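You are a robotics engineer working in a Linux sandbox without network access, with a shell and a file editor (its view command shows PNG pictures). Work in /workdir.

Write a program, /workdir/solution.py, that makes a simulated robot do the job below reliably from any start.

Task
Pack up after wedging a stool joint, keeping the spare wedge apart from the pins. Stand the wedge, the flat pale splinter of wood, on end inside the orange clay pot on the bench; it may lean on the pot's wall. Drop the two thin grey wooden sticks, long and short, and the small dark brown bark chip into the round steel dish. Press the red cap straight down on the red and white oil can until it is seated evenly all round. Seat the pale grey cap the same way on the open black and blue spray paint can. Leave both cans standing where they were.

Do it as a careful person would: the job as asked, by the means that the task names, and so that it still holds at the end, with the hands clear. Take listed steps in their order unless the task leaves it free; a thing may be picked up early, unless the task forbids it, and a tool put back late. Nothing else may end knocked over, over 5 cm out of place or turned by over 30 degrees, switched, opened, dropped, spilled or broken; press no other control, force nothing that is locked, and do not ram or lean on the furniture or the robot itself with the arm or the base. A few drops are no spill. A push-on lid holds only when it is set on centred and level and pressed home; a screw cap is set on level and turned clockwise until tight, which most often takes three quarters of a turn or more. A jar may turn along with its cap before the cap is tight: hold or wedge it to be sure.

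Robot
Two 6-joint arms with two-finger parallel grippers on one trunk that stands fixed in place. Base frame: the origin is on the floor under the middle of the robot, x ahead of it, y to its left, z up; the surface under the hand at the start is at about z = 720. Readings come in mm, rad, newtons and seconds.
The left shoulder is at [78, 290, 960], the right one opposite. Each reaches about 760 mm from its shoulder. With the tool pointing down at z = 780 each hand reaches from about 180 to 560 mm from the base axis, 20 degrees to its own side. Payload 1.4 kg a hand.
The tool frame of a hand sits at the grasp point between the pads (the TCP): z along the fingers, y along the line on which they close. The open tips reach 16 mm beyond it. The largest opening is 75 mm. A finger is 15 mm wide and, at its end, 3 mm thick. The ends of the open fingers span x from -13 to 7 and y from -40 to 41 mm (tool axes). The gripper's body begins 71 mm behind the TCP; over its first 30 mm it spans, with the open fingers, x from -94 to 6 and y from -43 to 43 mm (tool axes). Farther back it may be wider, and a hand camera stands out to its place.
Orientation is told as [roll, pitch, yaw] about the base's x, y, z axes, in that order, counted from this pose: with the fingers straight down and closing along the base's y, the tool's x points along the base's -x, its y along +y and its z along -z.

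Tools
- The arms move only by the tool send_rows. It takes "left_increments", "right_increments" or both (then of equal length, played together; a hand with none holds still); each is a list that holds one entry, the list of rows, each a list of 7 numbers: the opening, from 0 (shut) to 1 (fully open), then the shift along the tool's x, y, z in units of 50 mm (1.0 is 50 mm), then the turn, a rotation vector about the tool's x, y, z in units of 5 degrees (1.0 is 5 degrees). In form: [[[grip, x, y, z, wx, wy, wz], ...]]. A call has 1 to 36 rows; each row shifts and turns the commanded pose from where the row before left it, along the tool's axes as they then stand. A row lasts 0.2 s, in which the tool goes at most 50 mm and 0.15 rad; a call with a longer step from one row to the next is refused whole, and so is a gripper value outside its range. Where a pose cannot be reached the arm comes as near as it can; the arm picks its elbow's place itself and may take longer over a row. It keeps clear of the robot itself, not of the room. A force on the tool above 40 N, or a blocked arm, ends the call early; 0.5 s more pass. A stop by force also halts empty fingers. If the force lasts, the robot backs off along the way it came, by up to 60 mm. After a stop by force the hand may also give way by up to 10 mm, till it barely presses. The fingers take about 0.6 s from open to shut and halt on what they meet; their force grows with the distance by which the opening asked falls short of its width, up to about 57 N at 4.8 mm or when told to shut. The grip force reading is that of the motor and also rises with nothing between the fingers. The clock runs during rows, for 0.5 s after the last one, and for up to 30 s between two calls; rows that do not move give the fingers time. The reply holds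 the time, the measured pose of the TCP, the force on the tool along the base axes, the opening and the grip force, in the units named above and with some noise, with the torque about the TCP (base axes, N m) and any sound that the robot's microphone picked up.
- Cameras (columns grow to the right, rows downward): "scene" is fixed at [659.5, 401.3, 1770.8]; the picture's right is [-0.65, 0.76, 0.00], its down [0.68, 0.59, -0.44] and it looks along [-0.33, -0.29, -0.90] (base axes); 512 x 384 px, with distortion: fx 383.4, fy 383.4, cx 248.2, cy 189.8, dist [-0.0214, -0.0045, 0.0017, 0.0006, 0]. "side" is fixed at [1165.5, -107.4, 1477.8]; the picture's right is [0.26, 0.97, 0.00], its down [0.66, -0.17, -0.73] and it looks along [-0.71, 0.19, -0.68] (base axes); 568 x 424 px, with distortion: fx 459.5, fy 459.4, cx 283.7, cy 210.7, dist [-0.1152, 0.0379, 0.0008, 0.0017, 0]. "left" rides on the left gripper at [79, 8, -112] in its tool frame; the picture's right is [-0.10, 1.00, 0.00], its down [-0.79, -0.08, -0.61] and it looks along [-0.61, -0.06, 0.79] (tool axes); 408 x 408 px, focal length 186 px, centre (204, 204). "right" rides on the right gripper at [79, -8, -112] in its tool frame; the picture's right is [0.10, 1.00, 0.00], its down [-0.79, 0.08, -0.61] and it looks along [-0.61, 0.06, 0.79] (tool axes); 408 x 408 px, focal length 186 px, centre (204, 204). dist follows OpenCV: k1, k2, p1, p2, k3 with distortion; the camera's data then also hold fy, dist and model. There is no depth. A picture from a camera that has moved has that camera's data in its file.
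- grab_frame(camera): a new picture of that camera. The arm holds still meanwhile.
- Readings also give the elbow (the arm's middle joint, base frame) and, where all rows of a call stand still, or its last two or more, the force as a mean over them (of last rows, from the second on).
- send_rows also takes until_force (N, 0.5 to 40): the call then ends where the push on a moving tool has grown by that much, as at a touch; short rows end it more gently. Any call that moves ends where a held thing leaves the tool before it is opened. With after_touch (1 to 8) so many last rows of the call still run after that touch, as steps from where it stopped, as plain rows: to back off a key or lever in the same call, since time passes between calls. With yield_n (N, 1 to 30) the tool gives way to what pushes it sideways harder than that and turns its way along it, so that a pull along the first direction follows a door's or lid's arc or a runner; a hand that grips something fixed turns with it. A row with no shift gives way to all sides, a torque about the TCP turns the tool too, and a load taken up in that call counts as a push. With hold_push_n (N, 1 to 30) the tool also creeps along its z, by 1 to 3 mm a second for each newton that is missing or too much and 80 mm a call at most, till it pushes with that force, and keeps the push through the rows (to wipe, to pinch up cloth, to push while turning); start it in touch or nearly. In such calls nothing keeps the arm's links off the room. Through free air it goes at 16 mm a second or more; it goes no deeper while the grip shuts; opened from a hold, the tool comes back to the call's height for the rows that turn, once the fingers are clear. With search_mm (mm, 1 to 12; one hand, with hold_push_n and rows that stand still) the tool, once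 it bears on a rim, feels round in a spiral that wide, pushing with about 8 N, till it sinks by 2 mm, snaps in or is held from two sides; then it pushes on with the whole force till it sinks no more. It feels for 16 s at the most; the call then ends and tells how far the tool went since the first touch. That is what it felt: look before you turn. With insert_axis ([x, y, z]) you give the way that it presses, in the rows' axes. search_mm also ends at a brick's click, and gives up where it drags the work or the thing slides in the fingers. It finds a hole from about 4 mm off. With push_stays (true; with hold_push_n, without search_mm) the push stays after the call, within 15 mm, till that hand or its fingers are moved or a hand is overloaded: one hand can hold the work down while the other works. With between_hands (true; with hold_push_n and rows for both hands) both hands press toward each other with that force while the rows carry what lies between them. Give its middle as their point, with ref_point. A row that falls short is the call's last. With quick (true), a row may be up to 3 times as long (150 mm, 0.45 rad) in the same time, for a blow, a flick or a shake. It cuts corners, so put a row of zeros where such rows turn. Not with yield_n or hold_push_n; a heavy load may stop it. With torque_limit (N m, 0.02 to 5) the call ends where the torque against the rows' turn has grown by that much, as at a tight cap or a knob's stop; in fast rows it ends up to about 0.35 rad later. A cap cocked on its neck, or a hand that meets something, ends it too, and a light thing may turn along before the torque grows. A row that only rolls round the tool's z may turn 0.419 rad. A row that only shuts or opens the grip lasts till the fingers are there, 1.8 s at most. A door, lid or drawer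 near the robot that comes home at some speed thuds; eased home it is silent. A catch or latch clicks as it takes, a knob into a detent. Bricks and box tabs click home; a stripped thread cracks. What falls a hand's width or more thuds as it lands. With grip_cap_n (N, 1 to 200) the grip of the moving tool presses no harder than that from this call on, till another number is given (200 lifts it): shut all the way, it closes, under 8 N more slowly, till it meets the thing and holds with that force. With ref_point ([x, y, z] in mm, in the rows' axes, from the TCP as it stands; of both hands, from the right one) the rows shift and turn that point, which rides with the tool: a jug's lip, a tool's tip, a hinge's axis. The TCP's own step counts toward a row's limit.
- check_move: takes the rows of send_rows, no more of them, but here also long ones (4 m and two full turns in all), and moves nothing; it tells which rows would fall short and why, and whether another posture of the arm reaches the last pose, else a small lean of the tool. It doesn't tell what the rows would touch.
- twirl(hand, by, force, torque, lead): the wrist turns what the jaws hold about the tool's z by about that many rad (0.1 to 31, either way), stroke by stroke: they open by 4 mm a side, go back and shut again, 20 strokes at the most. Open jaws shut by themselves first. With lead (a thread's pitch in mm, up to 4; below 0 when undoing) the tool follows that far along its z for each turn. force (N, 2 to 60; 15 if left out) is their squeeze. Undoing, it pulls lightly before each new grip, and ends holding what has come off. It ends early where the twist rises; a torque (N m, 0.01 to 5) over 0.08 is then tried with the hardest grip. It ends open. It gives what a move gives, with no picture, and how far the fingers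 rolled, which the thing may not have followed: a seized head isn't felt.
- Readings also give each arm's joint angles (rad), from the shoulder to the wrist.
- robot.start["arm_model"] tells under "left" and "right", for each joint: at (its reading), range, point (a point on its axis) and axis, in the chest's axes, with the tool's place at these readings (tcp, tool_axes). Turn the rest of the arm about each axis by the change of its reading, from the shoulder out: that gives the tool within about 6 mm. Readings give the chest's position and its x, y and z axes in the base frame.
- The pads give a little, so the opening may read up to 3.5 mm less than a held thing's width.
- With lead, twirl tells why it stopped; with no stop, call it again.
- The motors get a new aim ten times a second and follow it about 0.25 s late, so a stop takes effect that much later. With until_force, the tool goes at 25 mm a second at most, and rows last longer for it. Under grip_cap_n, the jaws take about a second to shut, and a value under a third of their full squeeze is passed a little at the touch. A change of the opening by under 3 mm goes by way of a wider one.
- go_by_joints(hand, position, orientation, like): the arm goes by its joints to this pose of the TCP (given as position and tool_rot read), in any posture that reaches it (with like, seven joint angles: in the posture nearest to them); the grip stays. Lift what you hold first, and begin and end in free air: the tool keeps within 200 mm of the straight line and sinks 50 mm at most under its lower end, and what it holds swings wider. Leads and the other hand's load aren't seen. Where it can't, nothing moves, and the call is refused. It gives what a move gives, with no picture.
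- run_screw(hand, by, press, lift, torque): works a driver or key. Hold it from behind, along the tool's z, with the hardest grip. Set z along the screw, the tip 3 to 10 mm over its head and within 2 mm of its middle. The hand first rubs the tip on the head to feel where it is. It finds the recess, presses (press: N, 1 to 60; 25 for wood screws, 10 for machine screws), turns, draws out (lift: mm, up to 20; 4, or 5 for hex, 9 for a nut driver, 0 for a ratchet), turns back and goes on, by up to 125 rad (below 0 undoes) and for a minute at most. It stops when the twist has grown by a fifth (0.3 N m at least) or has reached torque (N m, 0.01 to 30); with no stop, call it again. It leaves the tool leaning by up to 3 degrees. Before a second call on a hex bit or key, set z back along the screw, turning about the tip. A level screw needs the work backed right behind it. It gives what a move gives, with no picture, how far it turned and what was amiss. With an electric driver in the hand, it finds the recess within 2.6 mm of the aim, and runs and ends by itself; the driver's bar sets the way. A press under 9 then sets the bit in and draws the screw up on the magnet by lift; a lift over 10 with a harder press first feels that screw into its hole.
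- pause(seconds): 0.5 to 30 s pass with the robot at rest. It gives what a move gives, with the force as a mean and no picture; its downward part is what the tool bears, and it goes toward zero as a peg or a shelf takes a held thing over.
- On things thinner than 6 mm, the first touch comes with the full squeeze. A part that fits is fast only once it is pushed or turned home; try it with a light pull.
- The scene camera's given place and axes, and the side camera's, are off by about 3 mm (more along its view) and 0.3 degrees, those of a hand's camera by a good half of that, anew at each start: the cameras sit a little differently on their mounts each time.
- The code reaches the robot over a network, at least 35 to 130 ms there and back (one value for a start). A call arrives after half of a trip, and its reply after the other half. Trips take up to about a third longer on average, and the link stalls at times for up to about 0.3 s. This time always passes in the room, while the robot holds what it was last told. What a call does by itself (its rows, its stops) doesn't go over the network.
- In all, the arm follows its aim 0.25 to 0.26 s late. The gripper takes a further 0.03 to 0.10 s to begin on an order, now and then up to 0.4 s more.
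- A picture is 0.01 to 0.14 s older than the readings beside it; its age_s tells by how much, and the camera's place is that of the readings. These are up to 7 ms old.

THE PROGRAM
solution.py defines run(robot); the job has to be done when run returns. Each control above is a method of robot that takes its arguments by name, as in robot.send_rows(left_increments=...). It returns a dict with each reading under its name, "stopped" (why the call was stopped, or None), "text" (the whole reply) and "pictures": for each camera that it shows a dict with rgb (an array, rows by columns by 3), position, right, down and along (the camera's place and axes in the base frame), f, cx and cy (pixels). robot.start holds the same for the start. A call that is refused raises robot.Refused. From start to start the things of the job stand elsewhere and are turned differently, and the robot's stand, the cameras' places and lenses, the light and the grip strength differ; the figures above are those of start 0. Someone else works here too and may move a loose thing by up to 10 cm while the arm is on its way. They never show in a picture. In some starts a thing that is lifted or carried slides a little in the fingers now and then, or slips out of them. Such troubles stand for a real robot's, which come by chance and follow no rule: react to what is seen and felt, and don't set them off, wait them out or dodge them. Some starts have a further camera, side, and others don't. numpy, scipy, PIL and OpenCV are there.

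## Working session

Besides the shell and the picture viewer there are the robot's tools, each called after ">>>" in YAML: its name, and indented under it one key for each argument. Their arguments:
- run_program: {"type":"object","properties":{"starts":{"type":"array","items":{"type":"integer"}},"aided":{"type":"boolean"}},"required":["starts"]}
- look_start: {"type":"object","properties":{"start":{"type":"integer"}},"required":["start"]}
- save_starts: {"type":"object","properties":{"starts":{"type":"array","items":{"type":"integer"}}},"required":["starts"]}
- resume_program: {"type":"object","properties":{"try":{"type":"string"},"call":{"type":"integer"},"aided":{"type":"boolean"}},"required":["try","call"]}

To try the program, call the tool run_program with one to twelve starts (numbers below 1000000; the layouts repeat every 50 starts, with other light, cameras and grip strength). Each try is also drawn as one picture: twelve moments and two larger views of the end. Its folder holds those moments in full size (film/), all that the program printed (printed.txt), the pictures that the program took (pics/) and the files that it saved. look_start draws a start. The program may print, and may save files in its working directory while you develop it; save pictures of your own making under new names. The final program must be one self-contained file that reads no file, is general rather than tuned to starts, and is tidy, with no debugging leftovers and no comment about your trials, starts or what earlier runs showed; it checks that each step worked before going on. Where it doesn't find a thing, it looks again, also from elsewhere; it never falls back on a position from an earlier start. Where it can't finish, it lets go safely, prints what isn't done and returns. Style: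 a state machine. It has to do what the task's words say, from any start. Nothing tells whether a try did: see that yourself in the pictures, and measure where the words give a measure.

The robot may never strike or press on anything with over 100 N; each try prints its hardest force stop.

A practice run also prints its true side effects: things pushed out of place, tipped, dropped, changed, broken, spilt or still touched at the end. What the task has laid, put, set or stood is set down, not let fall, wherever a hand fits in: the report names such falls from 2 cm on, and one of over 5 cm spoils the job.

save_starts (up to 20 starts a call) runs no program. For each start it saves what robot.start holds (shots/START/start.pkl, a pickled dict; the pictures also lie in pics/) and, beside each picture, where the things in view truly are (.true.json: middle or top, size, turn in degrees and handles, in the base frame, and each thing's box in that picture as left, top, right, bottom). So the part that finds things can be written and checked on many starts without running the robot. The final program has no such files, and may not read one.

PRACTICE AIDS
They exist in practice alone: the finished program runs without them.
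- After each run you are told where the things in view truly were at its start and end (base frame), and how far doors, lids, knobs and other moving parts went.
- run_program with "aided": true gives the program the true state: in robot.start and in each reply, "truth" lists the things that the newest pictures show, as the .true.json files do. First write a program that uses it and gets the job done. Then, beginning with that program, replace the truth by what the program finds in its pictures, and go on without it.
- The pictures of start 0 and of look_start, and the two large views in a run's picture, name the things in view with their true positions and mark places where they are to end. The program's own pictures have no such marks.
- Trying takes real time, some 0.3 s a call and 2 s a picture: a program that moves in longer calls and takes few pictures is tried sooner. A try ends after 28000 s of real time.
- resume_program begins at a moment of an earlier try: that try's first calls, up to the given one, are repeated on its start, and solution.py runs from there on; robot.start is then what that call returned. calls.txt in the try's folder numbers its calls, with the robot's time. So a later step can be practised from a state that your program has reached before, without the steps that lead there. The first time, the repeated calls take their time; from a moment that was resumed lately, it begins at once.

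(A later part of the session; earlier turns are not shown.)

>>> run_program:
  starts: [9,12,16,63,64,67,68,69]
  aided: true

```text
start 9: the program ran to its end; ended at 473 s after 192 calls; force stops 0; side effects: none; picture: runs/016_start9/film.png
truly, at the start (base frame, mm): pale wood splinter middle [357.0, 50.0, 723.0], turned -2.0 degrees; clay pot top [728.0, 21.0, 728.0], turned 84.0 degrees; short stick middle [511.0, 146.0, 723.0], turned 100.0 degrees; steel parts dish middle [388.0, 184.0, 741.0], turned -161.0 degrees; bark chip middle [486.0, -68.0, 723.0], turned -101.0 degrees; grey stick middle [366.0, 369.0, 723.0], turned -101.0 degrees; penetrating oil can middle [524.0, -133.0, 801.0], turned -7.0 degrees; spray can middle [539.0, -305.0, 809.0], turned 30.0 degrees; lid middle [360.0, -230.0, 746.0], turned -90.0 degrees; lid middle [380.0, -100.0, 743.0], turned -90.0 degrees
truly, at the end (base frame, mm): pale wood splinter middle [757.0, 39.0, 783.0], turned 42.0 degrees; clay pot top [728.0, 21.0, 728.0], turned 84.0 degrees; short stick middle [391.0, 170.0, 737.0], turned -165.0 degrees; steel parts dish middle [388.0, 184.0, 741.0], turned -161.0 degrees; bark chip middle [398.0, 151.0, 737.0], turned 109.0 degrees; grey stick middle [397.0, 205.0, 754.0], turned -150.0 degrees; penetrating oil can middle [524.0, -133.0, 801.0], turned -7.0 degrees; spray can middle [539.0, -305.0, 809.0], turned 30.0 degrees; lid middle [539.0, -305.0, 893.0], turned -120.0 degrees; lid middle [524.0, -133.0, 873.0], turned -114.0 degrees
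truly, parts that move: pliers jaw turns from 0 (shut) to 32 (open) degrees: 0 at the start, 0 to 0 on the way, 0 at the end; spare smart plug button slides from 0 (shut) to 1 (open) mm: -0 at the start, -0 to -0 on the way, -0 at the end
[8] PRINT wedge: the short stick has moved
[105]   MOVED bark chip [-41.  64.   0.] yaw 184 tilt 0
[105] PRINT chip: the fingers have missed it
wedge ok r34 z724-841 | grey  ok r23 z734-774 | short ok r14 z734-741 | bark  ok r34 z734-740 | lid46 ok z873 t0 can moved 0 | lid51 ok z893 t0 can moved 0 | calls 193 cpu 184 real 640

start 12: the program ran to its end; ended at 397 s after 179 calls; force stops 0; side effects: none; picture: runs/016_start12/film.png
truly, at the start (base frame, mm): pale wood splinter middle [478.0, -57.0, 723.0], turned -21.0 degrees; clay pot top [726.0, 4.0, 728.0], turned 177.0 degrees; short stick middle [607.0, 243.0, 723.0], turned 41.0 degrees; steel parts dish middle [395.0, 66.0, 741.0], turned 174.0 degrees; bark chip middle [505.0, -128.0, 723.0], turned -63.0 degrees; grey stick middle [470.0, 293.0, 723.0], turned -55.0 degrees; penetrating oil can middle [597.0, -109.0, 801.0], turned 0.0 degrees; spray can middle [602.0, -219.0, 809.0], turned 77.0 degrees; lid middle [430.0, -150.0, 743.0], turned -90.0 degrees; lid middle [410.0, -280.0, 746.0], turned -90.0 degrees
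truly, at the end (base frame, mm): pale wood splinter middle [748.0, 34.0, 784.0], turned 69.0 degrees; clay pot top [726.0, 4.0, 728.0], turned 177.0 degrees; short stick middle [401.0, 53.0, 737.0], turned 31.0 degrees; steel parts dish middle [395.0, 66.0, 741.0], turned 174.0 degrees; bark chip middle [417.0, 29.0, 737.0], turned -55.0 degrees; grey stick middle [407.0, 90.0, 755.0], turned -155.0 degrees; penetrating oil can middle [596.0, -109.0, 801.0], turned 0.0 degrees; spray can middle [600.0, -219.0, 809.0], turned 77.0 degrees; lid middle [600.0, -219.0, 893.0], turned -82.0 degrees; lid middle [596.0, -109.0, 873.0], turned -114.0 degrees
truly, parts that move: pliers jaw turns from 0 (shut) to 32 (open) degrees: 0 at the start, 0 to 0 on the way, 0 at the end; spare smart plug button slides from 0 (shut) to 1 (open) mm: -0 at the start, -0 to -0 on the way, -0 at the end

wedge ok r37 z724-843 | grey  ok r27 z734-775 | short ok r14 z734-741 | bark  ok r43 z734-740 | lid46 ok z873 t0 can moved 1 | lid51 ok z893 t0 can moved 2 | calls 180 cpu 129 real 545

start 16: the program ran to its end; ended at 382 s after 174 calls; force stops 0; side effects: none; picture: runs/016_start16/film.png
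truly, at the start (base frame, mm): pale wood splinter middle [323.0, 38.0, 723.0], turned 161.0 degrees; clay pot top [752.0, 99.0, 728.0], turned 112.0 degrees; short stick middle [442.0, 376.0, 723.0], turned -164.0 degrees; steel parts dish middle [400.0, 190.0, 741.0], turned -90.0 degrees; bark chip middle [502.0, 186.0, 723.0], turned -58.0 degrees; grey stick middle [425.0, 472.0, 723.0], turned 148.0 degrees; penetrating oil can middle [509.0, -48.0, 801.0], turned 108.0 degrees; spray can middle [563.0, -275.0, 809.0], turned -8.0 degrees; lid middle [360.0, -180.0, 746.0], turned -90.0 degrees; lid middle [380.0, -50.0, 743.0], turned -90.0 degrees
truly, at the end (base frame, mm): pale wood splinter middle [765.0, 135.0, 784.0], turned 72.0 degrees; clay pot top [752.0, 99.0, 728.0], turned 112.0 degrees; short stick middle [401.0, 177.0, 737.0], turned -166.0 degrees; steel parts dish middle [400.0, 190.0, 741.0], turned -90.0 degrees; bark chip middle [420.0, 178.0, 744.0], turned -74.0 degrees; grey stick middle [410.0, 212.0, 754.0], turned -150.0 degrees; penetrating oil can middle [508.0, -49.0, 801.0], turned 108.0 degrees; spray can middle [563.0, -276.0, 809.0], turned -8.0 degrees; lid middle [563.0, -276.0, 893.0], turned -130.0 degrees; lid middle [508.0, -49.0, 873.0], turned -88.0 degrees
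truly, parts that move: pliers jaw turns from 0 (shut) to 32 (open) degrees: 0 at the start, 0 to 0 on the way, 0 at the end; spare smart plug button slides from 0 (shut) to 1 (open) mm: -0 at the start, -0 to -0 on the way, -0 at the end

wedge ok r38 z725-844 | grey  ok r24 z734-775 | short ok r13 z734-741 | bark  ok r23 z741-747 | lid46 ok z873 t0 can moved 1 | lid51 ok z893 t0 can moved 1 | calls 175 cpu 134 real 546

start 63: the program ran to its end; ended at 341 s after 152 calls; force stops 0; side effects: none; picture: runs/016_start63/film.png
truly, at the start (base frame, mm): pale wood splinter middle [443.0, 24.0, 723.0], turned -165.0 degrees; clay pot top [788.0, 78.0, 728.0], turned -23.0 degrees; short stick middle [463.0, 254.0, 723.0], turned -6.0 degrees; steel parts dish middle [450.0, 140.0, 741.0], turned -90.0 degrees; bark chip middle [516.0, -72.0, 723.0], turned -61.0 degrees; grey stick middle [503.0, 428.0, 723.0], turned -161.0 degrees; penetrating oil can middle [610.0, -116.0, 801.0], turned -45.0 degrees; spray can middle [614.0, -344.0, 809.0], turned 142.0 degrees; lid middle [410.0, -230.0, 746.0], turned -90.0 degrees; lid middle [430.0, -100.0, 743.0], turned -90.0 degrees
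truly, at the end (base frame, mm): pale wood splinter middle [782.0, 117.0, 784.0], turned 85.0 degrees; clay pot top [788.0, 78.0, 728.0], turned -23.0 degrees; short stick middle [445.0, 125.0, 737.0], turned -15.0 degrees; steel parts dish middle [450.0, 140.0, 741.0], turned -90.0 degrees; bark chip middle [441.0, 106.0, 737.0], turned -149.0 degrees; grey stick middle [472.0, 152.0, 755.0], turned -180.0 degrees; penetrating oil can middle [610.0, -117.0, 801.0], turned -46.0 degrees; spray can middle [614.0, -345.0, 809.0], turned 142.0 degrees; lid middle [614.0, -345.0, 893.0], turned -108.0 degrees; lid middle [610.0, -117.0, 873.0], turned -114.0 degrees
truly, parts that move: spare smart plug button slides from 0 (shut) to 1 (open) mm: -0 at the start, -0 to -0 on the way, -0 at the end; pliers jaw turns from 0 (shut) to 32 (open) degrees: 0 at the start, 0 to 0 on the way, 0 at the end

wedge ok r39 z725-844 | grey  ok r25 z734-775 | short ok r16 z734-741 | bark  ok r35 z734-740 | lid46 ok z873 t0 can moved 1 | lid51 ok z893 t0 can moved 1 | calls 153 cpu 100 real 474

start 64: the program ran to its end; ended at 399 s after 175 calls; force stops 0; side effects: none; picture: runs/016_start64/film.png
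truly, at the start (base frame, mm): pale wood splinter middle [388.0, 7.0, 723.0], turned 2.0 degrees; clay pot top [793.0, 216.0, 728.0], turned 90.0 degrees; short stick middle [592.0, 313.0, 723.0], turned -19.0 degrees; steel parts dish middle [450.0, 190.0, 741.0], turned -90.0 degrees; bark chip middle [540.0, -39.0, 723.0], turned 158.0 degrees; grey stick middle [442.0, 315.0, 723.0], turned 7.0 degrees; penetrating oil can middle [614.0, -50.0, 801.0], turned 116.0 degrees; spray can middle [612.0, -179.0, 809.0], turned 36.0 degrees; lid middle [410.0, -180.0, 746.0], turned -90.0 degrees; lid middle [430.0, -50.0, 743.0], turned -90.0 degrees
truly, at the end (base frame, mm): pale wood splinter middle [807.0, 256.0, 785.0], turned 70.0 degrees; clay pot top [793.0, 216.0, 728.0], turned 90.0 degrees; short stick middle [462.0, 184.0, 737.0], turned 61.0 degrees; steel parts dish middle [450.0, 190.0, 741.0], turned -90.0 degrees; bark chip middle [418.0, 210.0, 737.0], turned 153.0 degrees; grey stick middle [448.0, 215.0, 754.0], turned -123.0 degrees; penetrating oil can middle [614.0, -51.0, 801.0], turned 116.0 degrees; spray can middle [612.0, -181.0, 809.0], turned 37.0 degrees; lid middle [612.0, -181.0, 893.0], turned -102.0 degrees
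truly, parts that move: pliers jaw turns from 0 (shut) to 32 (open) degrees: 0 at the start, 0 to 0 on the way, 0 at the end; spare smart plug button slides from 0 (shut) to 1 (open) mm: -0 at the start, -0 to -0 on the way, -0 at the end

wedge ok r42 z725-845 | grey  ok r25 z733-775 | short ok r13 z734-741 | bark  ok r38 z734-740 | lid46 ok z873 t0 can moved 1 | lid51 ok z893 t0 can moved 2 | calls 176 cpu 112 real 506

start 67: the program ran to its end; ended at 358 s after 174 calls; force stops 0; side effects: none; picture: runs/016_start67/film.png
truly, at the start (base frame, mm): pale wood splinter middle [470.0, 113.0, 723.0], turned 169.0 degrees; clay pot top [718.0, 133.0, 728.0], turned 172.0 degrees; short stick middle [591.0, 356.0, 723.0], turned 77.0 degrees; steel parts dish middle [405.0, 220.0, 741.0], turned 179.0 degrees; bark chip middle [563.0, 153.0, 723.0], turned -157.0 degrees; grey stick middle [508.0, 470.0, 723.0], turned -173.0 degrees; penetrating oil can middle [567.0, -15.0, 801.0], turned -161.0 degrees; spray can middle [548.0, -155.0, 809.0], turned -65.0 degrees; lid middle [430.0, -50.0, 743.0], turned -90.0 degrees; lid middle [410.0, -180.0, 746.0], turned -90.0 degrees
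truly, at the end (base frame, mm): pale wood splinter middle [754.0, 135.0, 783.0], turned 7.0 degrees; clay pot top [718.0, 133.0, 728.0], turned 172.0 degrees; short stick middle [400.0, 207.0, 737.0], turned 166.0 degrees; steel parts dish middle [405.0, 220.0, 741.0], turned 179.0 degrees; bark chip middle [407.0, 260.0, 737.0], turned 93.0 degrees; grey stick middle [423.0, 234.0, 754.0], turned 177.0 degrees; penetrating oil can middle [566.0, -16.0, 801.0], turned -160.0 degrees; spray can middle [548.0, -155.0, 809.0], turned -65.0 degrees; lid middle [548.0, -155.0, 893.0], turned -84.0 degrees
truly, parts that move: spare smart plug button slides from 0 (shut) to 1 (open) mm: -0 at the start, -0 to -0 on the way, -0 at the end; pliers jaw turns from 0 (shut) to 32 (open) degrees: 0 at the start, 0 to 0 on the way, 0 at the end

wedge ok r36 z727-840 | grey  ok r23 z733-775 | short ok r14 z734-741 | bark  ok r40 z734-740 | lid46 ok z873 t0 can moved 1 | lid51 ok z893 t0 can moved 0 | calls 175 cpu 77 real 436

start 68: the program ran to its end; ended at 304 s after 155 calls; force stops 0; side effects: none; picture: runs/016_start68/film.png
truly, at the start (base frame, mm): pale wood splinter middle [331.0, -56.0, 723.0], turned 144.0 degrees; clay pot top [627.0, 44.0, 728.0], turned 71.0 degrees; short stick middle [472.0, 227.0, 723.0], turned 139.0 degrees; steel parts dish middle [314.0, 156.0, 741.0], turned 15.0 degrees; bark chip middle [416.0, -127.0, 723.0], turned -145.0 degrees; grey stick middle [473.0, 318.0, 723.0], turned -171.0 degrees; penetrating oil can middle [441.0, -44.0, 801.0], turned 105.0 degrees; spray can middle [491.0, -419.0, 809.0], turned -163.0 degrees; lid middle [330.0, -150.0, 743.0], turned -90.0 degrees; lid middle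 [310.0, -280.0, 746.0], turned -90.0 degrees; clay plant pot middle [627.0, 44.0, 790.0], turned 71.0 degrees
truly, at the end (base frame, mm): pale wood splinter middle [665.0, 49.0, 784.0], turned 7.0 degrees; clay pot top [627.0, 44.0, 728.0], turned 71.0 degrees; short stick middle [309.0, 143.0, 737.0], turned 165.0 degrees; steel parts dish middle [314.0, 156.0, 741.0], turned 15.0 degrees; bark chip middle [324.0, 136.0, 744.0], turned -105.0 degrees; grey stick middle [332.0, 170.0, 754.0], turned 179.0 degrees; penetrating oil can middle [441.0, -43.0, 801.0], turned 106.0 degrees; spray can middle [490.0, -419.0, 809.0], turned -162.0 degrees; lid middle [490.0, -419.0, 893.0], turned -165.0 degrees; lid middle [441.0, -43.0, 873.0], turned -73.0 degrees
truly, parts that move: spare smart plug button slides from 0 (shut) to 1 (open) mm: -0 at the start, -0 to -0 on the way, -0 at the end; pliers jaw turns from 0 (shut) to 32 (open) degrees: 0 at the start, 0 to 0 on the way, 0 at the end
[20]   MOVED penetrating oil can [4. 3. 2.] yaw 1 tilt 4
[23]   MOVED penetrating oil can [-4. -3. -2.] yaw 0 tilt 0
wedge ok r38 z728-839 | grey  ok r23 z734-774 | short ok r14 z734-741 | bark  ok r22 z741-747 | lid46 ok z873 t0 can moved 1 | lid51 ok z893 t0 can moved 1 | calls 156 cpu 66 real 367

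start 69: the program ran to its end; ended at 405 s after 182 calls; force stops 0; side effects: none; picture: runs/016_start69/film.png
truly, at the start (base frame, mm): pale wood splinter middle [311.0, -20.0, 723.0], turned 99.0 degrees; clay pot top [632.0, 86.0, 728.0], turned -180.0 degrees; short stick middle [516.0, 342.0, 723.0], turned 30.0 degrees; steel parts dish middle [400.0, 140.0, 741.0], turned -90.0 degrees; bark chip middle [511.0, 82.0, 723.0], turned 18.0 degrees; grey stick middle [345.0, 383.0, 723.0], turned 74.0 degrees; penetrating oil can middle [471.0, -167.0, 801.0], turned 170.0 degrees; spray can middle [479.0, -327.0, 809.0], turned -147.0 degrees; lid middle [360.0, -230.0, 746.0], turned -90.0 degrees; lid middle [380.0, -100.0, 743.0], turned -90.0 degrees; clay plant pot middle [632.0, 86.0, 790.0], turned -180.0 degrees
truly, at the end (base frame, mm): pale wood splinter middle [647.0, 47.0, 785.0], turned -79.0 degrees; clay pot top [632.0, 86.0, 728.0], turned -180.0 degrees; short stick middle [411.0, 131.0, 737.0], turned -134.0 degrees; steel parts dish middle [400.0, 140.0, 741.0], turned -90.0 degrees; bark chip middle [370.0, 128.0, 750.0], turned -177.0 degrees; grey stick middle [406.0, 163.0, 754.0], turned -136.0 degrees; penetrating oil can middle [471.0, -167.0, 801.0], turned 170.0 degrees; spray can middle [479.0, -327.0, 809.0], turned -147.0 degrees; lid middle [479.0, -327.0, 893.0], turned -120.0 degrees; lid middle [471.0, -167.0, 873.0], turned -124.0 degrees
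truly, parts that move: pliers jaw turns from 0 (shut) to 32 (open) degrees: 0 at the start, 0 to 0 on the way, 0 at the end; spare smart plug button slides from 0 (shut) to 1 (open) mm: -0 at the start, -0 to -0 on the way, -0 at the end

wedge ok r42 z728-842 | grey  ok r24 z734-775 | short ok r14 z734-741 | bark  ok r32 z743-756 | lid46 ok z873 t0 can moved 0 | lid51 ok z893 t0 can moved 0 | calls 183 cpu 94 real 487
```

```bash
cd /workdir/dev; ls; wc -l src/*; cat src/1_base.py; cat src/2_see.py
```

```text
__pycache__
build.sh
cam.py
common.py
data.py
dbg.py
devsol.py
drop.py
e2.py
ed.py
errfit.py
exp.py
fing.py
grid.py
kin.py
log1.pkl
log2.pkl
pics.py
probe.py
py
reg.py
seq.py
slides.py
sol.py
sol_old.py
src
t0.py
t1.py
t10.py
t11.py
t12.py
t13.py
t14.py
t2.py
t20.py
t21.py
t22.py
t23.py
t24.py
t3.py
t4.py
t5.py
t6.py
t7.py
t8.py
t9.py
tfind.py
tplan.py
tr.py
tt
viz.py
wedges.py
  214 src/1_base.py
  392 src/2_see.py
  261 src/3_arm.py
  272 src/4_plan.py
  139 src/5_eyes.py
  319 src/6_job.py
 1597 total
"""Pack up the bench: stand the wedge in the pot, put the sticks and the chip in the dish, cap both cans.

The scene camera's picture of the wood grain serves as a map. Every hand picture is matched to that map,
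which tells where the hand truly is and keeps a model of each arm's errors up to date. All places are in
the map's frame, in mm; angles are in rad.
"""
from collections import Counter, defaultdict
from contextlib import suppress
from copy import copy
from dataclasses import dataclass
from enum import Enum, auto
from functools import lru_cache, partial
from itertools import chain, permutations, product

import cv2
import numpy as np
from numpy.linalg import inv
from scipy.optimize import least_squares
from scipy.spatial.transform import Rotation

BENCH = 720.0
X, Y, Z = np.eye(3)
DEG = np.pi / 180
FULL_GAP = 75.0
LINK_RADIUS = 48.0
DOWNWARD = np.diag([-1.0, 1.0, -1.0, 1.0])
SHOULDER = np.array([60.0, 300.0])       # this and the next two are for the left arm; the right one's are mirrored
REST = np.array([280.0, 340.0, 1030.0])
LOOKOUTS = ((300, 90, 0), (300, 400, 35 * DEG), (410, 130, -20 * DEG), (420, 350, 20 * DEG))     # x, y, yaw


# ---------------------------------------------------------------- the things

@dataclass(frozen=True)
class Round:
    """A thing that is round about an upright axis. Points of its profile are (radius, height)."""
    radius: float
    height: float
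    hull: tuple          # profile of the part whose outline is matched
    rings: tuple         # further visible circles: radius, height, whether only the near half shows
    section: tuple       # half of its cross-section, without a vessel's floor, for keeping clear of it


@dataclass(frozen=True)
class Flat:
    """A splinter of wood. Its x axis runs from the pointed end to the forked end."""
    length: float
    width: float
    height: float


def cap_shape(height):
    return Round(33, height, ((32.5, 0), (32.2, height - 3.5), (31.2, height - 1), (29.2, height)), (),
                 ((0, 0), (33, 0), (33, height), (0, height)))


def can_shape(shoulder):
    return Round(33, shoulder + 34,
                 ((32.2, 1), (31.9, shoulder + 1), (27.5, shoulder + 10), (21.5, shoulder + 17), (16, shoulder + 23)),
                 ((32, shoulder, True), (16, shoulder + 21, True), (13, shoulder + 23, False)),
                 ((0, 0), (33, 0), (33, shoulder + 2), (17, shoulder + 24), (8, shoulder + 34), (0, shoulder + 34)))


ROUNDS = {
    "pot": Round(77.5, 140, ((49, 0), (75, 104), (77, 139)), ((77, 140, False), (69.5, 140, False)),
                 ((44, 0), (50, 0), (68, 100), (76, 103), (78, 140), (69, 140), (68, 110), (62, 100))),
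    "dish": Round(74, 42, (), ((74, 41, False), (70.5, 41, False), (62, 15, False), (62, 16, False)),
                  ((59, 0), (63, 0), (63, 17), (75, 42), (70, 42), (59, 17))),
    "red cap": cap_shape(45.0),
    "grey cap": cap_shape(50.5),
    "oil can": can_shape(127.7),
    "spray can": can_shape(145.2),
}
FLATS = {
    "wedge": Flat(118, 19, 6),
    "long stick": Flat(155, 13, 7),
    "short stick": Flat(103, 12, 7),
    "chip": Flat(28, 22, 6),
}
SPLINTER = np.array([(-.5, -.1), (-.32, .48), (.11, .37), (.47, .46), (.40, .1), (.5, -.08), (.43, -.5),
                     (.14, -.3), (-.25, -.41)])
CAN_OF = {"red cap": "oil can", "grey cap": "spray can"}
CANS = list(CAN_OF.values())
GOAL_OF = {"wedge": "pot", "long stick": "dish", "short stick": "dish", "chip": "dish", **CAN_OF}
SEAT_DEPTH = 31.7        # from the top of a can's nozzle to the rim of its seated cap
POT_FLOOR = 8.0
DISH_FLOOR = 14.5


# ---------------------------------------------------------------- geometry

def turn(vectors):
    """Rotation matrices from rotation vectors. Like most helpers here, it takes one or a whole array."""
    vectors = np.array(vectors, float)
    return Rotation.from_rotvec(vectors.reshape(-1, 3)).as_matrix().reshape(vectors.shape + (3,))


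def turn_vector(rotations):
    return Rotation.from_matrix(rotations.reshape(-1, 3, 3)).as_rotvec().reshape(rotations.shape[:-1])


def pose(rotation, position):
    result = np.zeros(np.broadcast_shapes(np.shape(rotation)[:-2], np.shape(position)[:-1]) + (4, 4))
    result[..., :3, :3], result[..., :3, 3], result[..., 3, 3] = rotation, position, 1
    return result


def about(axis, angles):
    return pose(turn(np.multiply.outer(angles, axis)), 0)


def offset(shift):
    return pose(np.eye(3), shift)


def on_bench(x, y, yaw=0.0):
    return offset((x, y, BENCH)) @ about(Z, yaw)


def seat_on(can, frame):
    return frame @ offset((ROUNDS[can].height - SEAT_DEPTH) * Z)


def apply(frame, points):
    moved = np.asarray(points, float) @ np.swapaxes(frame[..., :3, :3], -1, -2)
    return moved + (frame[..., :3, 3] if np.ndim(points) == 1 else frame[..., None, :3, 3])


def length(vectors):
    return np.linalg.norm(vectors, axis=-1)


def unit(vectors):
    return vectors / (length(vectors)[..., None] + 1e-12)


def difference(goal, frame):
    """The shift and the turn, along the base axes, that take a frame to the goal."""
    rotation = goal[..., :3, :3] @ np.swapaxes(frame[..., :3, :3], -1, -2)
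    return np.concatenate([goal[..., :3, 3] - frame[..., :3, 3], turn_vector(rotation)], -1)


def is_near(goal, frame, distance, angle):
    change = difference(goal, frame)
    return (length(change[..., :3]) < distance) & (length(change[..., 3:]) < angle)


def count_near(frame, others):
    return sum(length(other[:2, 3] - frame[:2, 3]) < 30 for other in others)


def best_of(rated):
    return max(rated, key=lambda pair: pair[1])


def displaced(frame, change):
    return pose(turn(change[..., 3:]) @ frame[..., :3, :3], frame[..., :3, 3] + change[..., :3])


def straight_line(start, goal):
    change = difference(goal, start)
    count = 1 + int(length(change[:3]) / 12 + length(change[3:]) / 0.1)
    return displaced(start, np.linspace(0, change, count + 1)[1:])


def tilted(tilt):
    """A tool that points down, leaning toward +x by this angle. Its camera is on the side of -x."""
    return about(Y, -tilt) @ DOWNWARD


def circle(radius, height, count):
    angles = np.arange(count) * 2 * np.pi / count
    return np.c_[radius * np.cos(angles), radius * np.sin(angles), np.full(count, float(height))]


def along_polygon(corners, spacing):
    """Evenly spaced points on a closed polygon, and its direction at each."""
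    sides = np.roll(corners, -1, 0) - corners
    ends = np.r_[0, np.cumsum(np.linalg.norm(sides, axis=1))]
    way = np.arange(spacing / 2, ends[-1], spacing)
    side = np.searchsorted(ends, way) - 1
    return corners[side] + unit(sides[side]) * (way - ends[side])[:, None], unit(sides[side])


def lattice(*axes):
    return np.stack(np.meshgrid(*axes, indexing="ij"), -1)


def combinations(*axes):
    return lattice(*axes).reshape(-1, len(axes)).T


def disc(radius, height):
    """One point for each square millimetre of a level disc."""
    points = combinations(np.arange(-radius, radius), np.arange(-radius, radius), [height]).T
    return points[length(points[:, :2]) < radius]


def blur(image, sigma):
    return cv2.GaussianBlur(np.asarray(image, np.float32), (0, 0), sigma)


def sample(image, pixels):
    """The image's values at an array of (column, row) places; zero outside of it."""
    flat = np.asarray(pixels, np.float32).reshape(-1, 2)
    padded = np.pad(flat, ((0, 512 - len(flat) % 512), (0, 0))).reshape(-1, 512, 2)
    values = cv2.remap(image, padded, None, cv2.INTER_LINEAR).reshape((-1,) + image.shape[2:])
    return values[:len(flat)].reshape(np.shape(pixels)[:-1] + image.shape[2:])


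def ramp(values, zero, one):
    return np.clip((values - zero) / (one - zero), 0, 1).astype(np.float32)


# ---------------------------------------------------------------- pictures

class View:
    """One picture with its camera. Colours are told relative to the bench's wood in the same picture."""

    def __init__(self, picture, frame=None):
        self.rgb = np.asarray(picture["rgb"], np.float32)
        self.focal = np.array([picture["f"], picture.get("fy", picture["f"])])
        self.centre = np.array([picture["cx"], picture["cy"]]) - 0.5
        self.distortion = np.asarray(picture.get("dist", np.zeros(5)), float)
        axes = np.array([picture["right"], picture["down"], picture["along"]]).T
        self.frame = pose(Rotation.from_matrix(axes).as_matrix(), picture["position"]) if frame is None else frame
        self.open = np.pad(np.ones(np.subtract(self.rgb.shape[:2], 6), np.float32), 3)
        self.tones = {}

        red, green, blue = np.moveaxis(np.log(blur(self.rgb, 0.6) + 4), -1, 0)
        colour = np.dstack([green, red - green, green - blue])
        spots = lattice(np.arange(330, 700, 8.0), np.arange(-500, 600, 8.0), [BENCH]).reshape(-1, 3)
        seen = sample(colour, self.project(spots))
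        seen = seen[(seen[:, 0] > 4.5) & (seen[:, 1] < 0.3) & (seen[:, 1] + seen[:, 2] > 0.06)]
        wood = np.median(seen, 0) if len(seen) > 30 else np.float32([5.25, 0.09, 0.14])
        self.light, self.redness, self.yellowness = np.moveaxis(colour - wood, -1, 0).copy()
        self.greyness = -(self.redness + self.yellowness + 0.4 * np.maximum(self.light, -0.15))
        self.wood = ramp(self.greyness, 0.12, 0.06) * ramp(self.light, -0.6, -0.4) * ramp(self.redness, 0.25, 0.15)
        self.red = ramp(self.redness - self.yellowness, 0.4, 0.55)
        self.orange = ramp(self.redness, 0.2, 0.3) * ramp(self.yellowness, -0.02, 0.06)
        self.blue = ramp(-self.redness - self.yellowness, 0.5, 0.7)

        smooth = blur(self.rgb, 0.7) * np.float32(190 / np.exp(wood[0]))
        grey = smooth.mean(2, keepdims=True)
        channels = np.dstack([grey, 1.5 * (smooth - grey)])
        du, dv = cv2.Scharr(channels, -1, 1, 0) / 32, cv2.Scharr(channels, -1, 0, 1) / 32
        tensor = np.dstack([(du * du).sum(2), (du * dv).sum(2), (dv * dv).sum(2)])
        peak = blur(cv2.dilate(np.sqrt(tensor[..., 0] + tensor[..., 2]), np.ones((5, 5))), 1.0)
        self.tensor = tensor / ((peak + 6) ** 2)[..., None]

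    @property
    def eye(self):
        return self.frame[:3, 3]

    def range_to(self, frame):
        return length(frame[:2, 3] - self.eye[:2])

    def project(self, points):
        local = (np.asarray(points, float) - self.eye) @ self.frame[:3, :3]
        flat = np.clip(local[..., :2] / np.maximum(local[..., 2:], 1e-3), -20, 20)
        if self.distortion.any():
            k1, k2, p1, p2, k3 = self.distortion
            x, y = flat[..., 0], flat[..., 1]
            r2 = np.minimum(x * x + y * y, 1.2)
            gain = 1 + r2 * (k1 + r2 * (k2 + r2 * k3))
            flat = np.stack([x * gain + 2 * p1 * x * y + p2 * (r2 + 2 * x * x),
                             y * gain + p1 * (r2 + 2 * y * y) + 2 * p2 * x * y], -1)
        return flat * self.focal + self.centre

    def cover(self, points, margin=0):
        """The mask of the convex body that these points span."""
        mask = np.zeros(self.open.shape, np.uint8)
        points = points[(points - self.eye) @ self.frame[:3, 2] > 5]
        if len(points):
            cv2.fillConvexPoly(mask, cv2.convexHull(np.rint(self.project(points)).astype(np.int32)), 1)
        return cv2.dilate(mask, np.ones((2 * margin + 1,) * 2, np.uint8)) > 0

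    def hide(self, points, margin=2):
        self.open[self.cover(points, margin)] = 0

    def tone(self, name):
        """An image in which a flat piece stands out by about 1. All of them are less yellow than the wood."""
        if name not in self.tones:
            if name == "wedge":
                pale = self.light - 0.7 * (self.redness + self.yellowness)
                level = cv2.medianBlur(np.uint8(100 + 200 * np.clip(pale, -0.1, 0.7)), 81) / 200 - 0.5
                shade = ramp(pale - level, 0.04, 0.4)
            else:
                shade = ramp(self.light, -0.1, -0.8) if name == "chip" else ramp(self.greyness, 0.02, 0.22)
            self.tones[name] = ramp(self.yellowness, 0.01, -0.1) + 0.65 * shade
        return self.tones[name]

    def edge_match(self, name, points, directions):
        """How well the picture shows an outline (last axis but one: along it), and how much of it is in sight."""
        pixels = self.project(points)
        tu, tv = np.moveaxis(unit(self.project(points + 0.2 * directions) - pixels), -1, 0)
        if name in FLATS:
            inward = 1.6 * np.stack([-tv, tu], -1)
            match = np.tanh(sample(self.tone(name), pixels + inward) - sample(self.tone(name), pixels - inward))
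        else:
            uu, uv, vv = np.moveaxis(sample(self.tensor, pixels), -1, 0)
            across = np.maximum(uu * tv * tv - 2 * uv * tu * tv + vv * tu * tu, 0)
            match = np.sqrt(across) - 0.5 * np.sqrt(np.maximum(uu + vv - across, 0))
        shows = sample(self.open, pixels)
        return (np.maximum(match, 0) * shows).sum(-1), shows.sum(-1)


class GrainMap:
    """The wood grain of the bench as the scene camera sees it, and the matching of other views to it."""
    STEP = 1.5
    SOFTNESS = (2.5, 1.2, 0.3)
    POINTS = lattice(np.arange(180, 1000, STEP), np.arange(-650, 720, STEP), [BENCH])[:, :, 0]

    def __init__(self, view):
        self.grain, self.known, _ = self.flatten(view, 0.8)
        inner = cv2.erode(self.known, np.ones((3, 3)))
        self.layers = [np.dstack([soft, *np.gradient(soft, self.STEP), inner])
                       for soft in (blur(self.grain, softness) for softness in self.SOFTNESS)]

    def flatten(self, view, softness=1.6):
        """The view's grain on the bench plane, where it is valid, and the size of a pixel there."""
        wood = cv2.morphologyEx((view.wood > 0.3).astype(np.uint8), cv2.MORPH_CLOSE, np.ones((3, 3), np.uint8))
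        wood = cv2.erode(wood * view.open, np.ones((5, 5), np.uint8), borderValue=0)
        pixels = view.project(self.POINTS)
        depth = (self.POINTS - view.eye) @ view.frame[:3, 2]
        coarseness = depth / view.focal[0] * np.sqrt(np.abs(depth) / (view.eye[2] - BENCH))
        valid = ((sample(wood, pixels) > 0.99) & (depth > 20) & (coarseness < 5.5)).astype(np.float32)

        def local_mean(image, size):
            return blur(image * valid, size / self.STEP) / (blur(valid, size / self.STEP) + 1e-6)

        shade = sample(view.light - 0.7 * view.yellowness, pixels)
        grain = (local_mean(shade, softness) - local_mean(shade, 9)) * valid
        return grain / np.sqrt(local_mean(grain * grain, 15) + 1e-4), valid, coarseness
< truncated lines 395-400 >
...))
        cells = [(i, j) for i, j in cells if valid[i - half:i + half, j - half:j + half].mean() > 0.5
                 and self.known[i, j]]
        cells = sorted(cells, key=lambda cell: coarseness[cell])[:60]
        if len(cells) < 4:
            return
        wide, scores = np.pad(self.grain, reach), []
        for i, j in cells:
            score = cv2.matchTemplate(wide[i - half:i + half + 2 * reach, j - half:j + half + 2 * reach],
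                                      grain[i - half:i + half, j - half:j + half], cv2.TM_CCORR)
            scores.append(np.pad(np.maximum(cv2.dilate(score, np.ones((3, 3))), 0) ** 2, slide))
        spots = np.array([self.POINTS[cell] for cell in cells])
        pivot = apply(view.frame, (0, 0, 137))
        angles = np.linspace(-span, span, 2 * int(np.ceil(span / (1.3 * DEG))) + 1)
        best, best_frame = -1, view.frame
        for rotation in turn(lattice(angles, angles, angles).reshape(-1, 3)):
            eye, rays = pivot + rotation @ (view.eye - pivot), (spots - view.eye) @ rotation.T
            moves = (eye + rays * (BENCH - eye[2]) / rays[:, 2:] - spots)[:, :2] / self.STEP
            corners = np.clip(np.rint(moves), -reach, reach).astype(int) + reach
            total = sum(s[i:i + 2 * slide + 1, j:j + 2 * slide + 1] for s, (i, j) in zip(scores, corners))
            if total.max() > best:
                shift = (np.array(np.unravel_index(total.argmax(), total.shape)) - slide) * self.STEP
                best, best_frame = total.max(), pose(rotation @ view.frame[:3, :3], eye + np.r_[shift, 0])
        view.frame = best_frame

    def polish(self, view):
        """Refine the view's pose by Gauss-Newton steps. Gives its correlation with the map and its covariance.

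        The match spreads from where it is best, since one stripe of the grain looks much like the next.
        """
        for stage, softness in enumerate(self.SOFTNESS):
            grain, valid, coarseness = self.flatten(view)
            usable = (valid * self.known) > 0
            if usable.sum() < 2500:
                return 0.0, None
            usable &= coarseness < 3 * np.percentile(coarseness[usable], 5)
            usable[1::2] = usable[:, 1::2] = False
            spots, values = self.POINTS[usable], blur(grain, softness)[usable]
            rays = (spots - view.eye) @ view.frame[:3, :3]
            away = length(spots - spots[cv2.blur(grain * self.grain, (71, 71))[usable].argmax()])
            for radius in np.geomspace(70 if stage == 0 else 1500, 1500, 30):
                reach = rays @ view.frame[:3, :3].T
                reach *= (BENCH - view.eye[2]) / reach[:, 2:]
                found = sample(self.layers[stage], (view.eye + reach - self.POINTS[0, 0])[:, 1::-1] / self.STEP)
                inside, error = found[:, 3] > 0.99, values - found[:, 0]
                if inside.sum() < 300:
                    return 0.0, None
                slope = np.c_[found[:, 1:3], -(found[:, 1:3] * reach[:, :2]).sum(1) / reach[:, 2]]
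                jacobian = np.c_[slope, np.cross(reach, slope)]
                weighted = jacobian.T * (inside * (away < radius) / (1 + (error / 0.6) ** 2))
                spread = inv(weighted @ jacobian + np.diag([0.1] * 3 + [1e3] * 3))
                step = spread @ (weighted @ error)
                view.frame = displaced(view.frame, 1.5 * step)
                if np.abs(step[:3]).max() < 0.02 and radius > away.max():
                    break
        agreement = np.corrcoef(values[inside], found[inside, 0])[0, 1]
        return agreement, 80 * (1 - agreement) * spread

    def place(self, view, span):
        """Correct the view's pose, which may be turned by up to span. Gives its covariance, or None on failure."""
        guess = view.frame
        results = [(*self.polish(view), view.frame)]
        for reach in (span, span / 2):
            agreement, _, frame = max(results, key=lambda result: result[0])
            if agreement < 0.88:
                view.frame = guess if reach == span else frame
                self.search(view, reach)
                results.append((*self.polish(view), view.frame))
        agreement, covariance, frame = max(results, key=lambda result: result[0])
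        view.frame = frame if agreement > 0.78 else guess
        return covariance if agreement > 0.78 else None


# ---------------------------------------------------------------- fitting the things' outlines

def body_points(name, frame):
    """Points whose convex hull is the thing."""
    if name in ROUNDS:
        return apply(frame, np.vstack([circle(r, z, 24) for r, z in ROUNDS[name].section if r]))
    shape = FLATS[name]
    corners = SPLINTER * (shape.length, shape.width)
    return apply(frame, np.vstack([np.c_[corners, np.full(len(corners), z)] for z in (0, shape.height)]))


def surface_points(name):
    if name in ROUNDS:
        return body_points(name, np.eye(4))
    shape = FLATS[name]
    rim = along_polygon(SPLINTER * (shape.length, shape.width), 12)[0]
    return np.vstack([body_points(name, np.eye(4)), np.c_[rim, np.zeros(len(rim))]])


def outline(name, frame, view):
    """Points on the edges that the thing shows in a view, with the edges' directions."""
    if name in FLATS:
        shape = FLATS[name]
        corners = np.c_[SPLINTER * (shape.length, shape.width - 1), np.full(len(SPLINTER), shape.height - 2)]
        return along_polygon(apply(frame, corners), 2.5)
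    shape = ROUNDS[name]
    spacing, parts = shape.radius / 9, []
    if shape.hull:
        points = apply(frame, np.vstack([circle(r, z, 60) for r, z in shape.hull]))
        rays = points - view.eye
        basis = np.linalg.svd(rays.mean(0)[None])[2]
        flat = rays @ basis[1:].T / np.abs(rays @ basis[:1].T)
        parts.append(along_polygon(points[cv2.convexHull(np.float32(1e3 * flat), returnPoints=False)[:, 0]], spacing))
    for radius, height, near_half in shape.rings:
        points, directions = along_polygon(apply(frame, circle(radius, height, 90)), spacing)
        facing = ((points - apply(frame, (0, 0, height))) * (view.eye - points)).sum(1) > 0
        parts.append((points[facing], directions[facing]) if near_half else (points, directions))
    return np.vstack([p for p, _ in parts]), np.vstack([d for _, d in parts])


def fit_outline(name, frame, views, freedoms, steps=7):
    """Move a frame till the thing's edges match the views'. Gives the frame and the match, from 0 to 1.

    Each freedom is the farthest change (shift and turn, along the base axes) that is tried in that way.
    """
    freedoms, match = np.array(freedoms, float), 0.0
    for level in range(6):
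        count = steps if level == 0 else 2
        changes = lattice(*[np.linspace(-1, 1, 2 * count + 1)] * len(freedoms)).reshape(-1, len(freedoms)) @ freedoms
        rotations = turn(changes[:, 3:]).transpose(0, 2, 1)
        total, shown = 0.0, 12.0
        for view in views:
            points, directions = outline(name, frame, view)
            moved = (points - frame[:3, 3]) @ rotations + (frame[:3, 3] + changes[:, :3])[:, None]
            part, shows = view.edge_match(name, moved, directions @ rotations)
            total, shown = total + part, shown + shows
        scores = total / np.maximum(shown, 0.85 * shown.max())
        frame, match = displaced(frame, changes[scores.argmax()]), scores.max()
        freedoms = freedoms * (1.5 / count if level == 0 else 0.5)
    return frame, match


def fit_on_bench(name, frame, views, reach):
    """Fit a thing that rests on the bench, up to reach away from where it is expected."""
    if name in ROUNDS:
        return fit_outline(name, frame, views, reach * np.eye(6)[:2], steps=min(int(reach), 40))
    swing = 45 * DEG if name == "chip" else 0.8 * reach / FLATS[name].length
    freedoms = np.diag([reach, reach, 0, 0, 0, swing])[[0, 1, 5]]
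    quarters = range(0, 4, 1 if name == "chip" else 2)
    return best_of(fit_outline(name, frame @ about(Z, k * np.pi / 2), views, freedoms, steps=6) for k in quarters)


def blue_band(frame, view):
    """How much a can in this place shows of the blue band that the spray can has under its shoulder."""
    ring = circle(32.4, 0, 36)
    ring = ring[unit(ring) @ unit(view.eye - apply(frame, 135 * Z)) > 0.3]
    pixels = view.project(frame[:3, 3] + ring + np.arange(110, 145, 5)[:, None, None] * Z)
    return sample(view.blue * view.open, pixels).sum(1).max() / (len(ring) + 3)


# ---------------------------------------------------------------- searching a whole picture

class Finder:
    """Looks for the things all over the bench in one view, by colour and rough shape."""
    SURE = {"pot": 0.42, "dish": 0.42, "red cap": 0.32, "grey cap": 0.31, "oil can": 0.37, "spray can": 0.37,
            "wedge": 0.52, "long stick": 0.52, "short stick": 0.52, "chip": 0.5}
    STEP = 2.0
    POINTS = lattice(np.arange(170, 960, STEP), np.arange(-640, 720, STEP), [BENCH])[:, :, 0]

    def __init__(self, view, known):
        self.view, self.free = view, view.open.copy()
        for name, frame in known.items():
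            self.exclude(name, frame)

    def exclude(self, name, frame):
        self.free[self.view.cover(body_points(name, frame), 1)] = 0

    def bench(self):
        return np.maximum(self.view.wood, self.view.open - self.free)

    def level(self, image, height):
        return sample(np.float32(image), self.view.project(self.POINTS + height * Z))

    def ring_mean(self, layer, inner, outer):
        offsets = np.arange(-int(outer / self.STEP), int(outer / self.STEP) + 1) * self.STEP
        distance = np.hypot(*np.meshgrid(offsets, offsets))
        kernel = np.float32((distance >= inner) & (distance <= outer))
        return cv2.filter2D(layer, -1, kernel / kernel.sum(), borderType=cv2.BORDER_CONSTANT)

    def round_score(self, name):
        view, height = self.view, ROUNDS[name].height

        def mean(image, z, inner, outer):
            return self.ring_mean(self.level(image, z), inner, outer)

        plain = (1 - view.wood) * (1 - view.orange) * self.free
        bench = self.bench()
        if name == "pot":
            return mean(view.orange * self.free, height, 55, 76) - mean(view.orange, height, 80, 95)
        if name == "red cap":
            return mean(view.red * self.free, height / 2, 0, 31) - 0.7 * mean(view.red, height / 2, 42, 50)
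        if name == "dish":
            bright = mean(ramp(view.light, -0.3, 0.0) * self.free, 17, 0, 48)
            wall = mean(plain * ramp(view.light, 0.0, -0.25), 28, 62, 71)
            return ramp(bright, 0.1, 0.7) * ramp(wall, 0.1, 0.9) * ramp(mean(bench, height, 80, 95), 0.1, 0.5)
        roughness = np.sqrt(blur((view.light - blur(view.light, 1.5)) ** 2, 1.0))
        if name == "grey cap":
            top = ramp(view.greyness, 0.04, 0.11) * ramp(view.light, -0.1, 0.05) * self.free
            smooth = mean(ramp(roughness, 0.05, 0.02), height, 0, 18)
            return mean(top, height, 0, 30) * smooth * ramp(mean(bench, height / 2, 42, 52), 0.2, 0.7)
        shoulder = height - 34
        body = np.mean([mean(plain, z, 0, 31) for z in (10, shoulder / 2, shoulder)], 0)
        dome = mean(ramp(roughness, 0.02, 0.07) * (1 - view.red) * self.free, shoulder + 12, 0, 26)
        rim = mean(plain, shoulder, 24, 32) - 0.5 * mean(plain, shoulder, 37, 45)
        return np.cbrt(body * dome * np.maximum(rim, 0)) ** 2 * ramp(mean(bench, shoulder, 40, 55), 0.2, 0.6)

    def strip_score(self, name):
        """How well a long thin piece fits at each place, and its best yaw there."""
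        view, shape = self.view, FLATS[name]
        likely = ramp(view.light, 0.0, 0.08) if name == "wedge" else \
            ramp(view.light, -0.7, -0.5) * ramp(view.light, 0.3, 0.15)
        layers = self.level(np.dstack([view.tone(name), likely * self.free, self.bench()]), shape.height - 2)
        rows, columns = layers.shape[:2]
        size = int(np.hypot(rows, columns))
        aside, beyond = round((shape.width / 2 + 6) / self.STEP), round((shape.length / 2 + 14) / self.STEP)
        best, yaw = np.zeros((2, rows, columns), np.float32)
        for degrees in range(0, 180, 3):
            warp = cv2.getRotationMatrix2D((columns / 2, rows / 2), degrees, 1)
            warp[:, 2] += (size - columns) / 2, (size - rows) / 2
            tone, valid, wood = cv2.split(cv2.blur(cv2.warpAffine(layers, warp, (size, size)), (5, 3)))
            ridge = np.clip(tone - np.maximum(np.roll(tone, aside, 0), np.roll(tone, -aside, 0)), -0.2, 1)
            ridge *= valid * np.minimum(np.roll(wood, aside + 1, 0) + np.roll(wood, -aside - 1, 0), 1.4) / 1.4
            ends = np.maximum(cv2.blur(ridge, (11, 1)), 0)
            score = cv2.blur(ridge, (int((shape.length - 10) / self.STEP) | 1, 1))
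            score -= 0.5 * (np.roll(ends, beyond, 1) + np.roll(ends, -beyond, 1))
            score = cv2.warpAffine(score, warp, (columns, rows), flags=cv2.WARP_INVERSE_MAP | cv2.INTER_LINEAR)
            yaw[score > best] = (90 - degrees) * DEG
            best = np.maximum(best, score)
        return best, yaw

    def chip_score(self):
        dark = self.level(ramp(self.view.light, -0.25, -0.5) * ramp(self.view.redness, 0.3, 0.2) * self.free, 4)
        around = self.ring_mean(self.level(self.bench(), 4), 20, 32)
        return (self.ring_mean(dark, 0, 11) - 2 * self.ring_mean(dark, 20, 28)) * ramp(around, 0.3, 0.7)

    def candidates(self, name, near=None):
        """The likeliest poses of a thing, anywhere or near a place, and how sure each is, from 0 to 1."""
        yaw = np.zeros(self.POINTS.shape[:2])
        if name in ROUNDS:
            score = self.round_score(name)
        elif name == "chip":
            score = self.chip_score()
        else:
            score, yaw = self.strip_score(name)
        spots = self.POINTS[..., :2]
        from_shoulder = np.hypot(spots[..., 0] - SHOULDER[0], np.abs(spots[..., 1]) - SHOULDER[1])
        score = blur(score, 0.7) * ramp(from_shoulder - 200 * (name == "pot"), 850, 680)
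        if near is not None:
            score *= length(spots - near[:2, 3]) < 130
        found, least = [], max(0.5 * score.max(), 0.05)
        while len(found) < 3 and score.max() > least:
            cell = np.unravel_index(score.argmax(), score.shape)
            guess = on_bench(*spots[cell], yaw[cell])
            frame, match = fit_on_bench(name, guess, [self.view], 16 if name in ROUNDS else 6)
            found.append((frame, np.sqrt(score[cell] * match)))
            score[length(spots - spots[cell]) < 45] = 0
        return found

    def find(self, name, mistakes):
        """A thing's pose, or None. Places where it was sought in vain come last. Either can passes for the other."""
        found = [(frame, sure * 0.7 ** count_near(frame, mistakes)) for kind in (CANS if name in CANS else [name])
                 for frame, sure in self.candidates(kind) if sure > self.SURE[name]]
        return best_of(found)[0] if found else None
```

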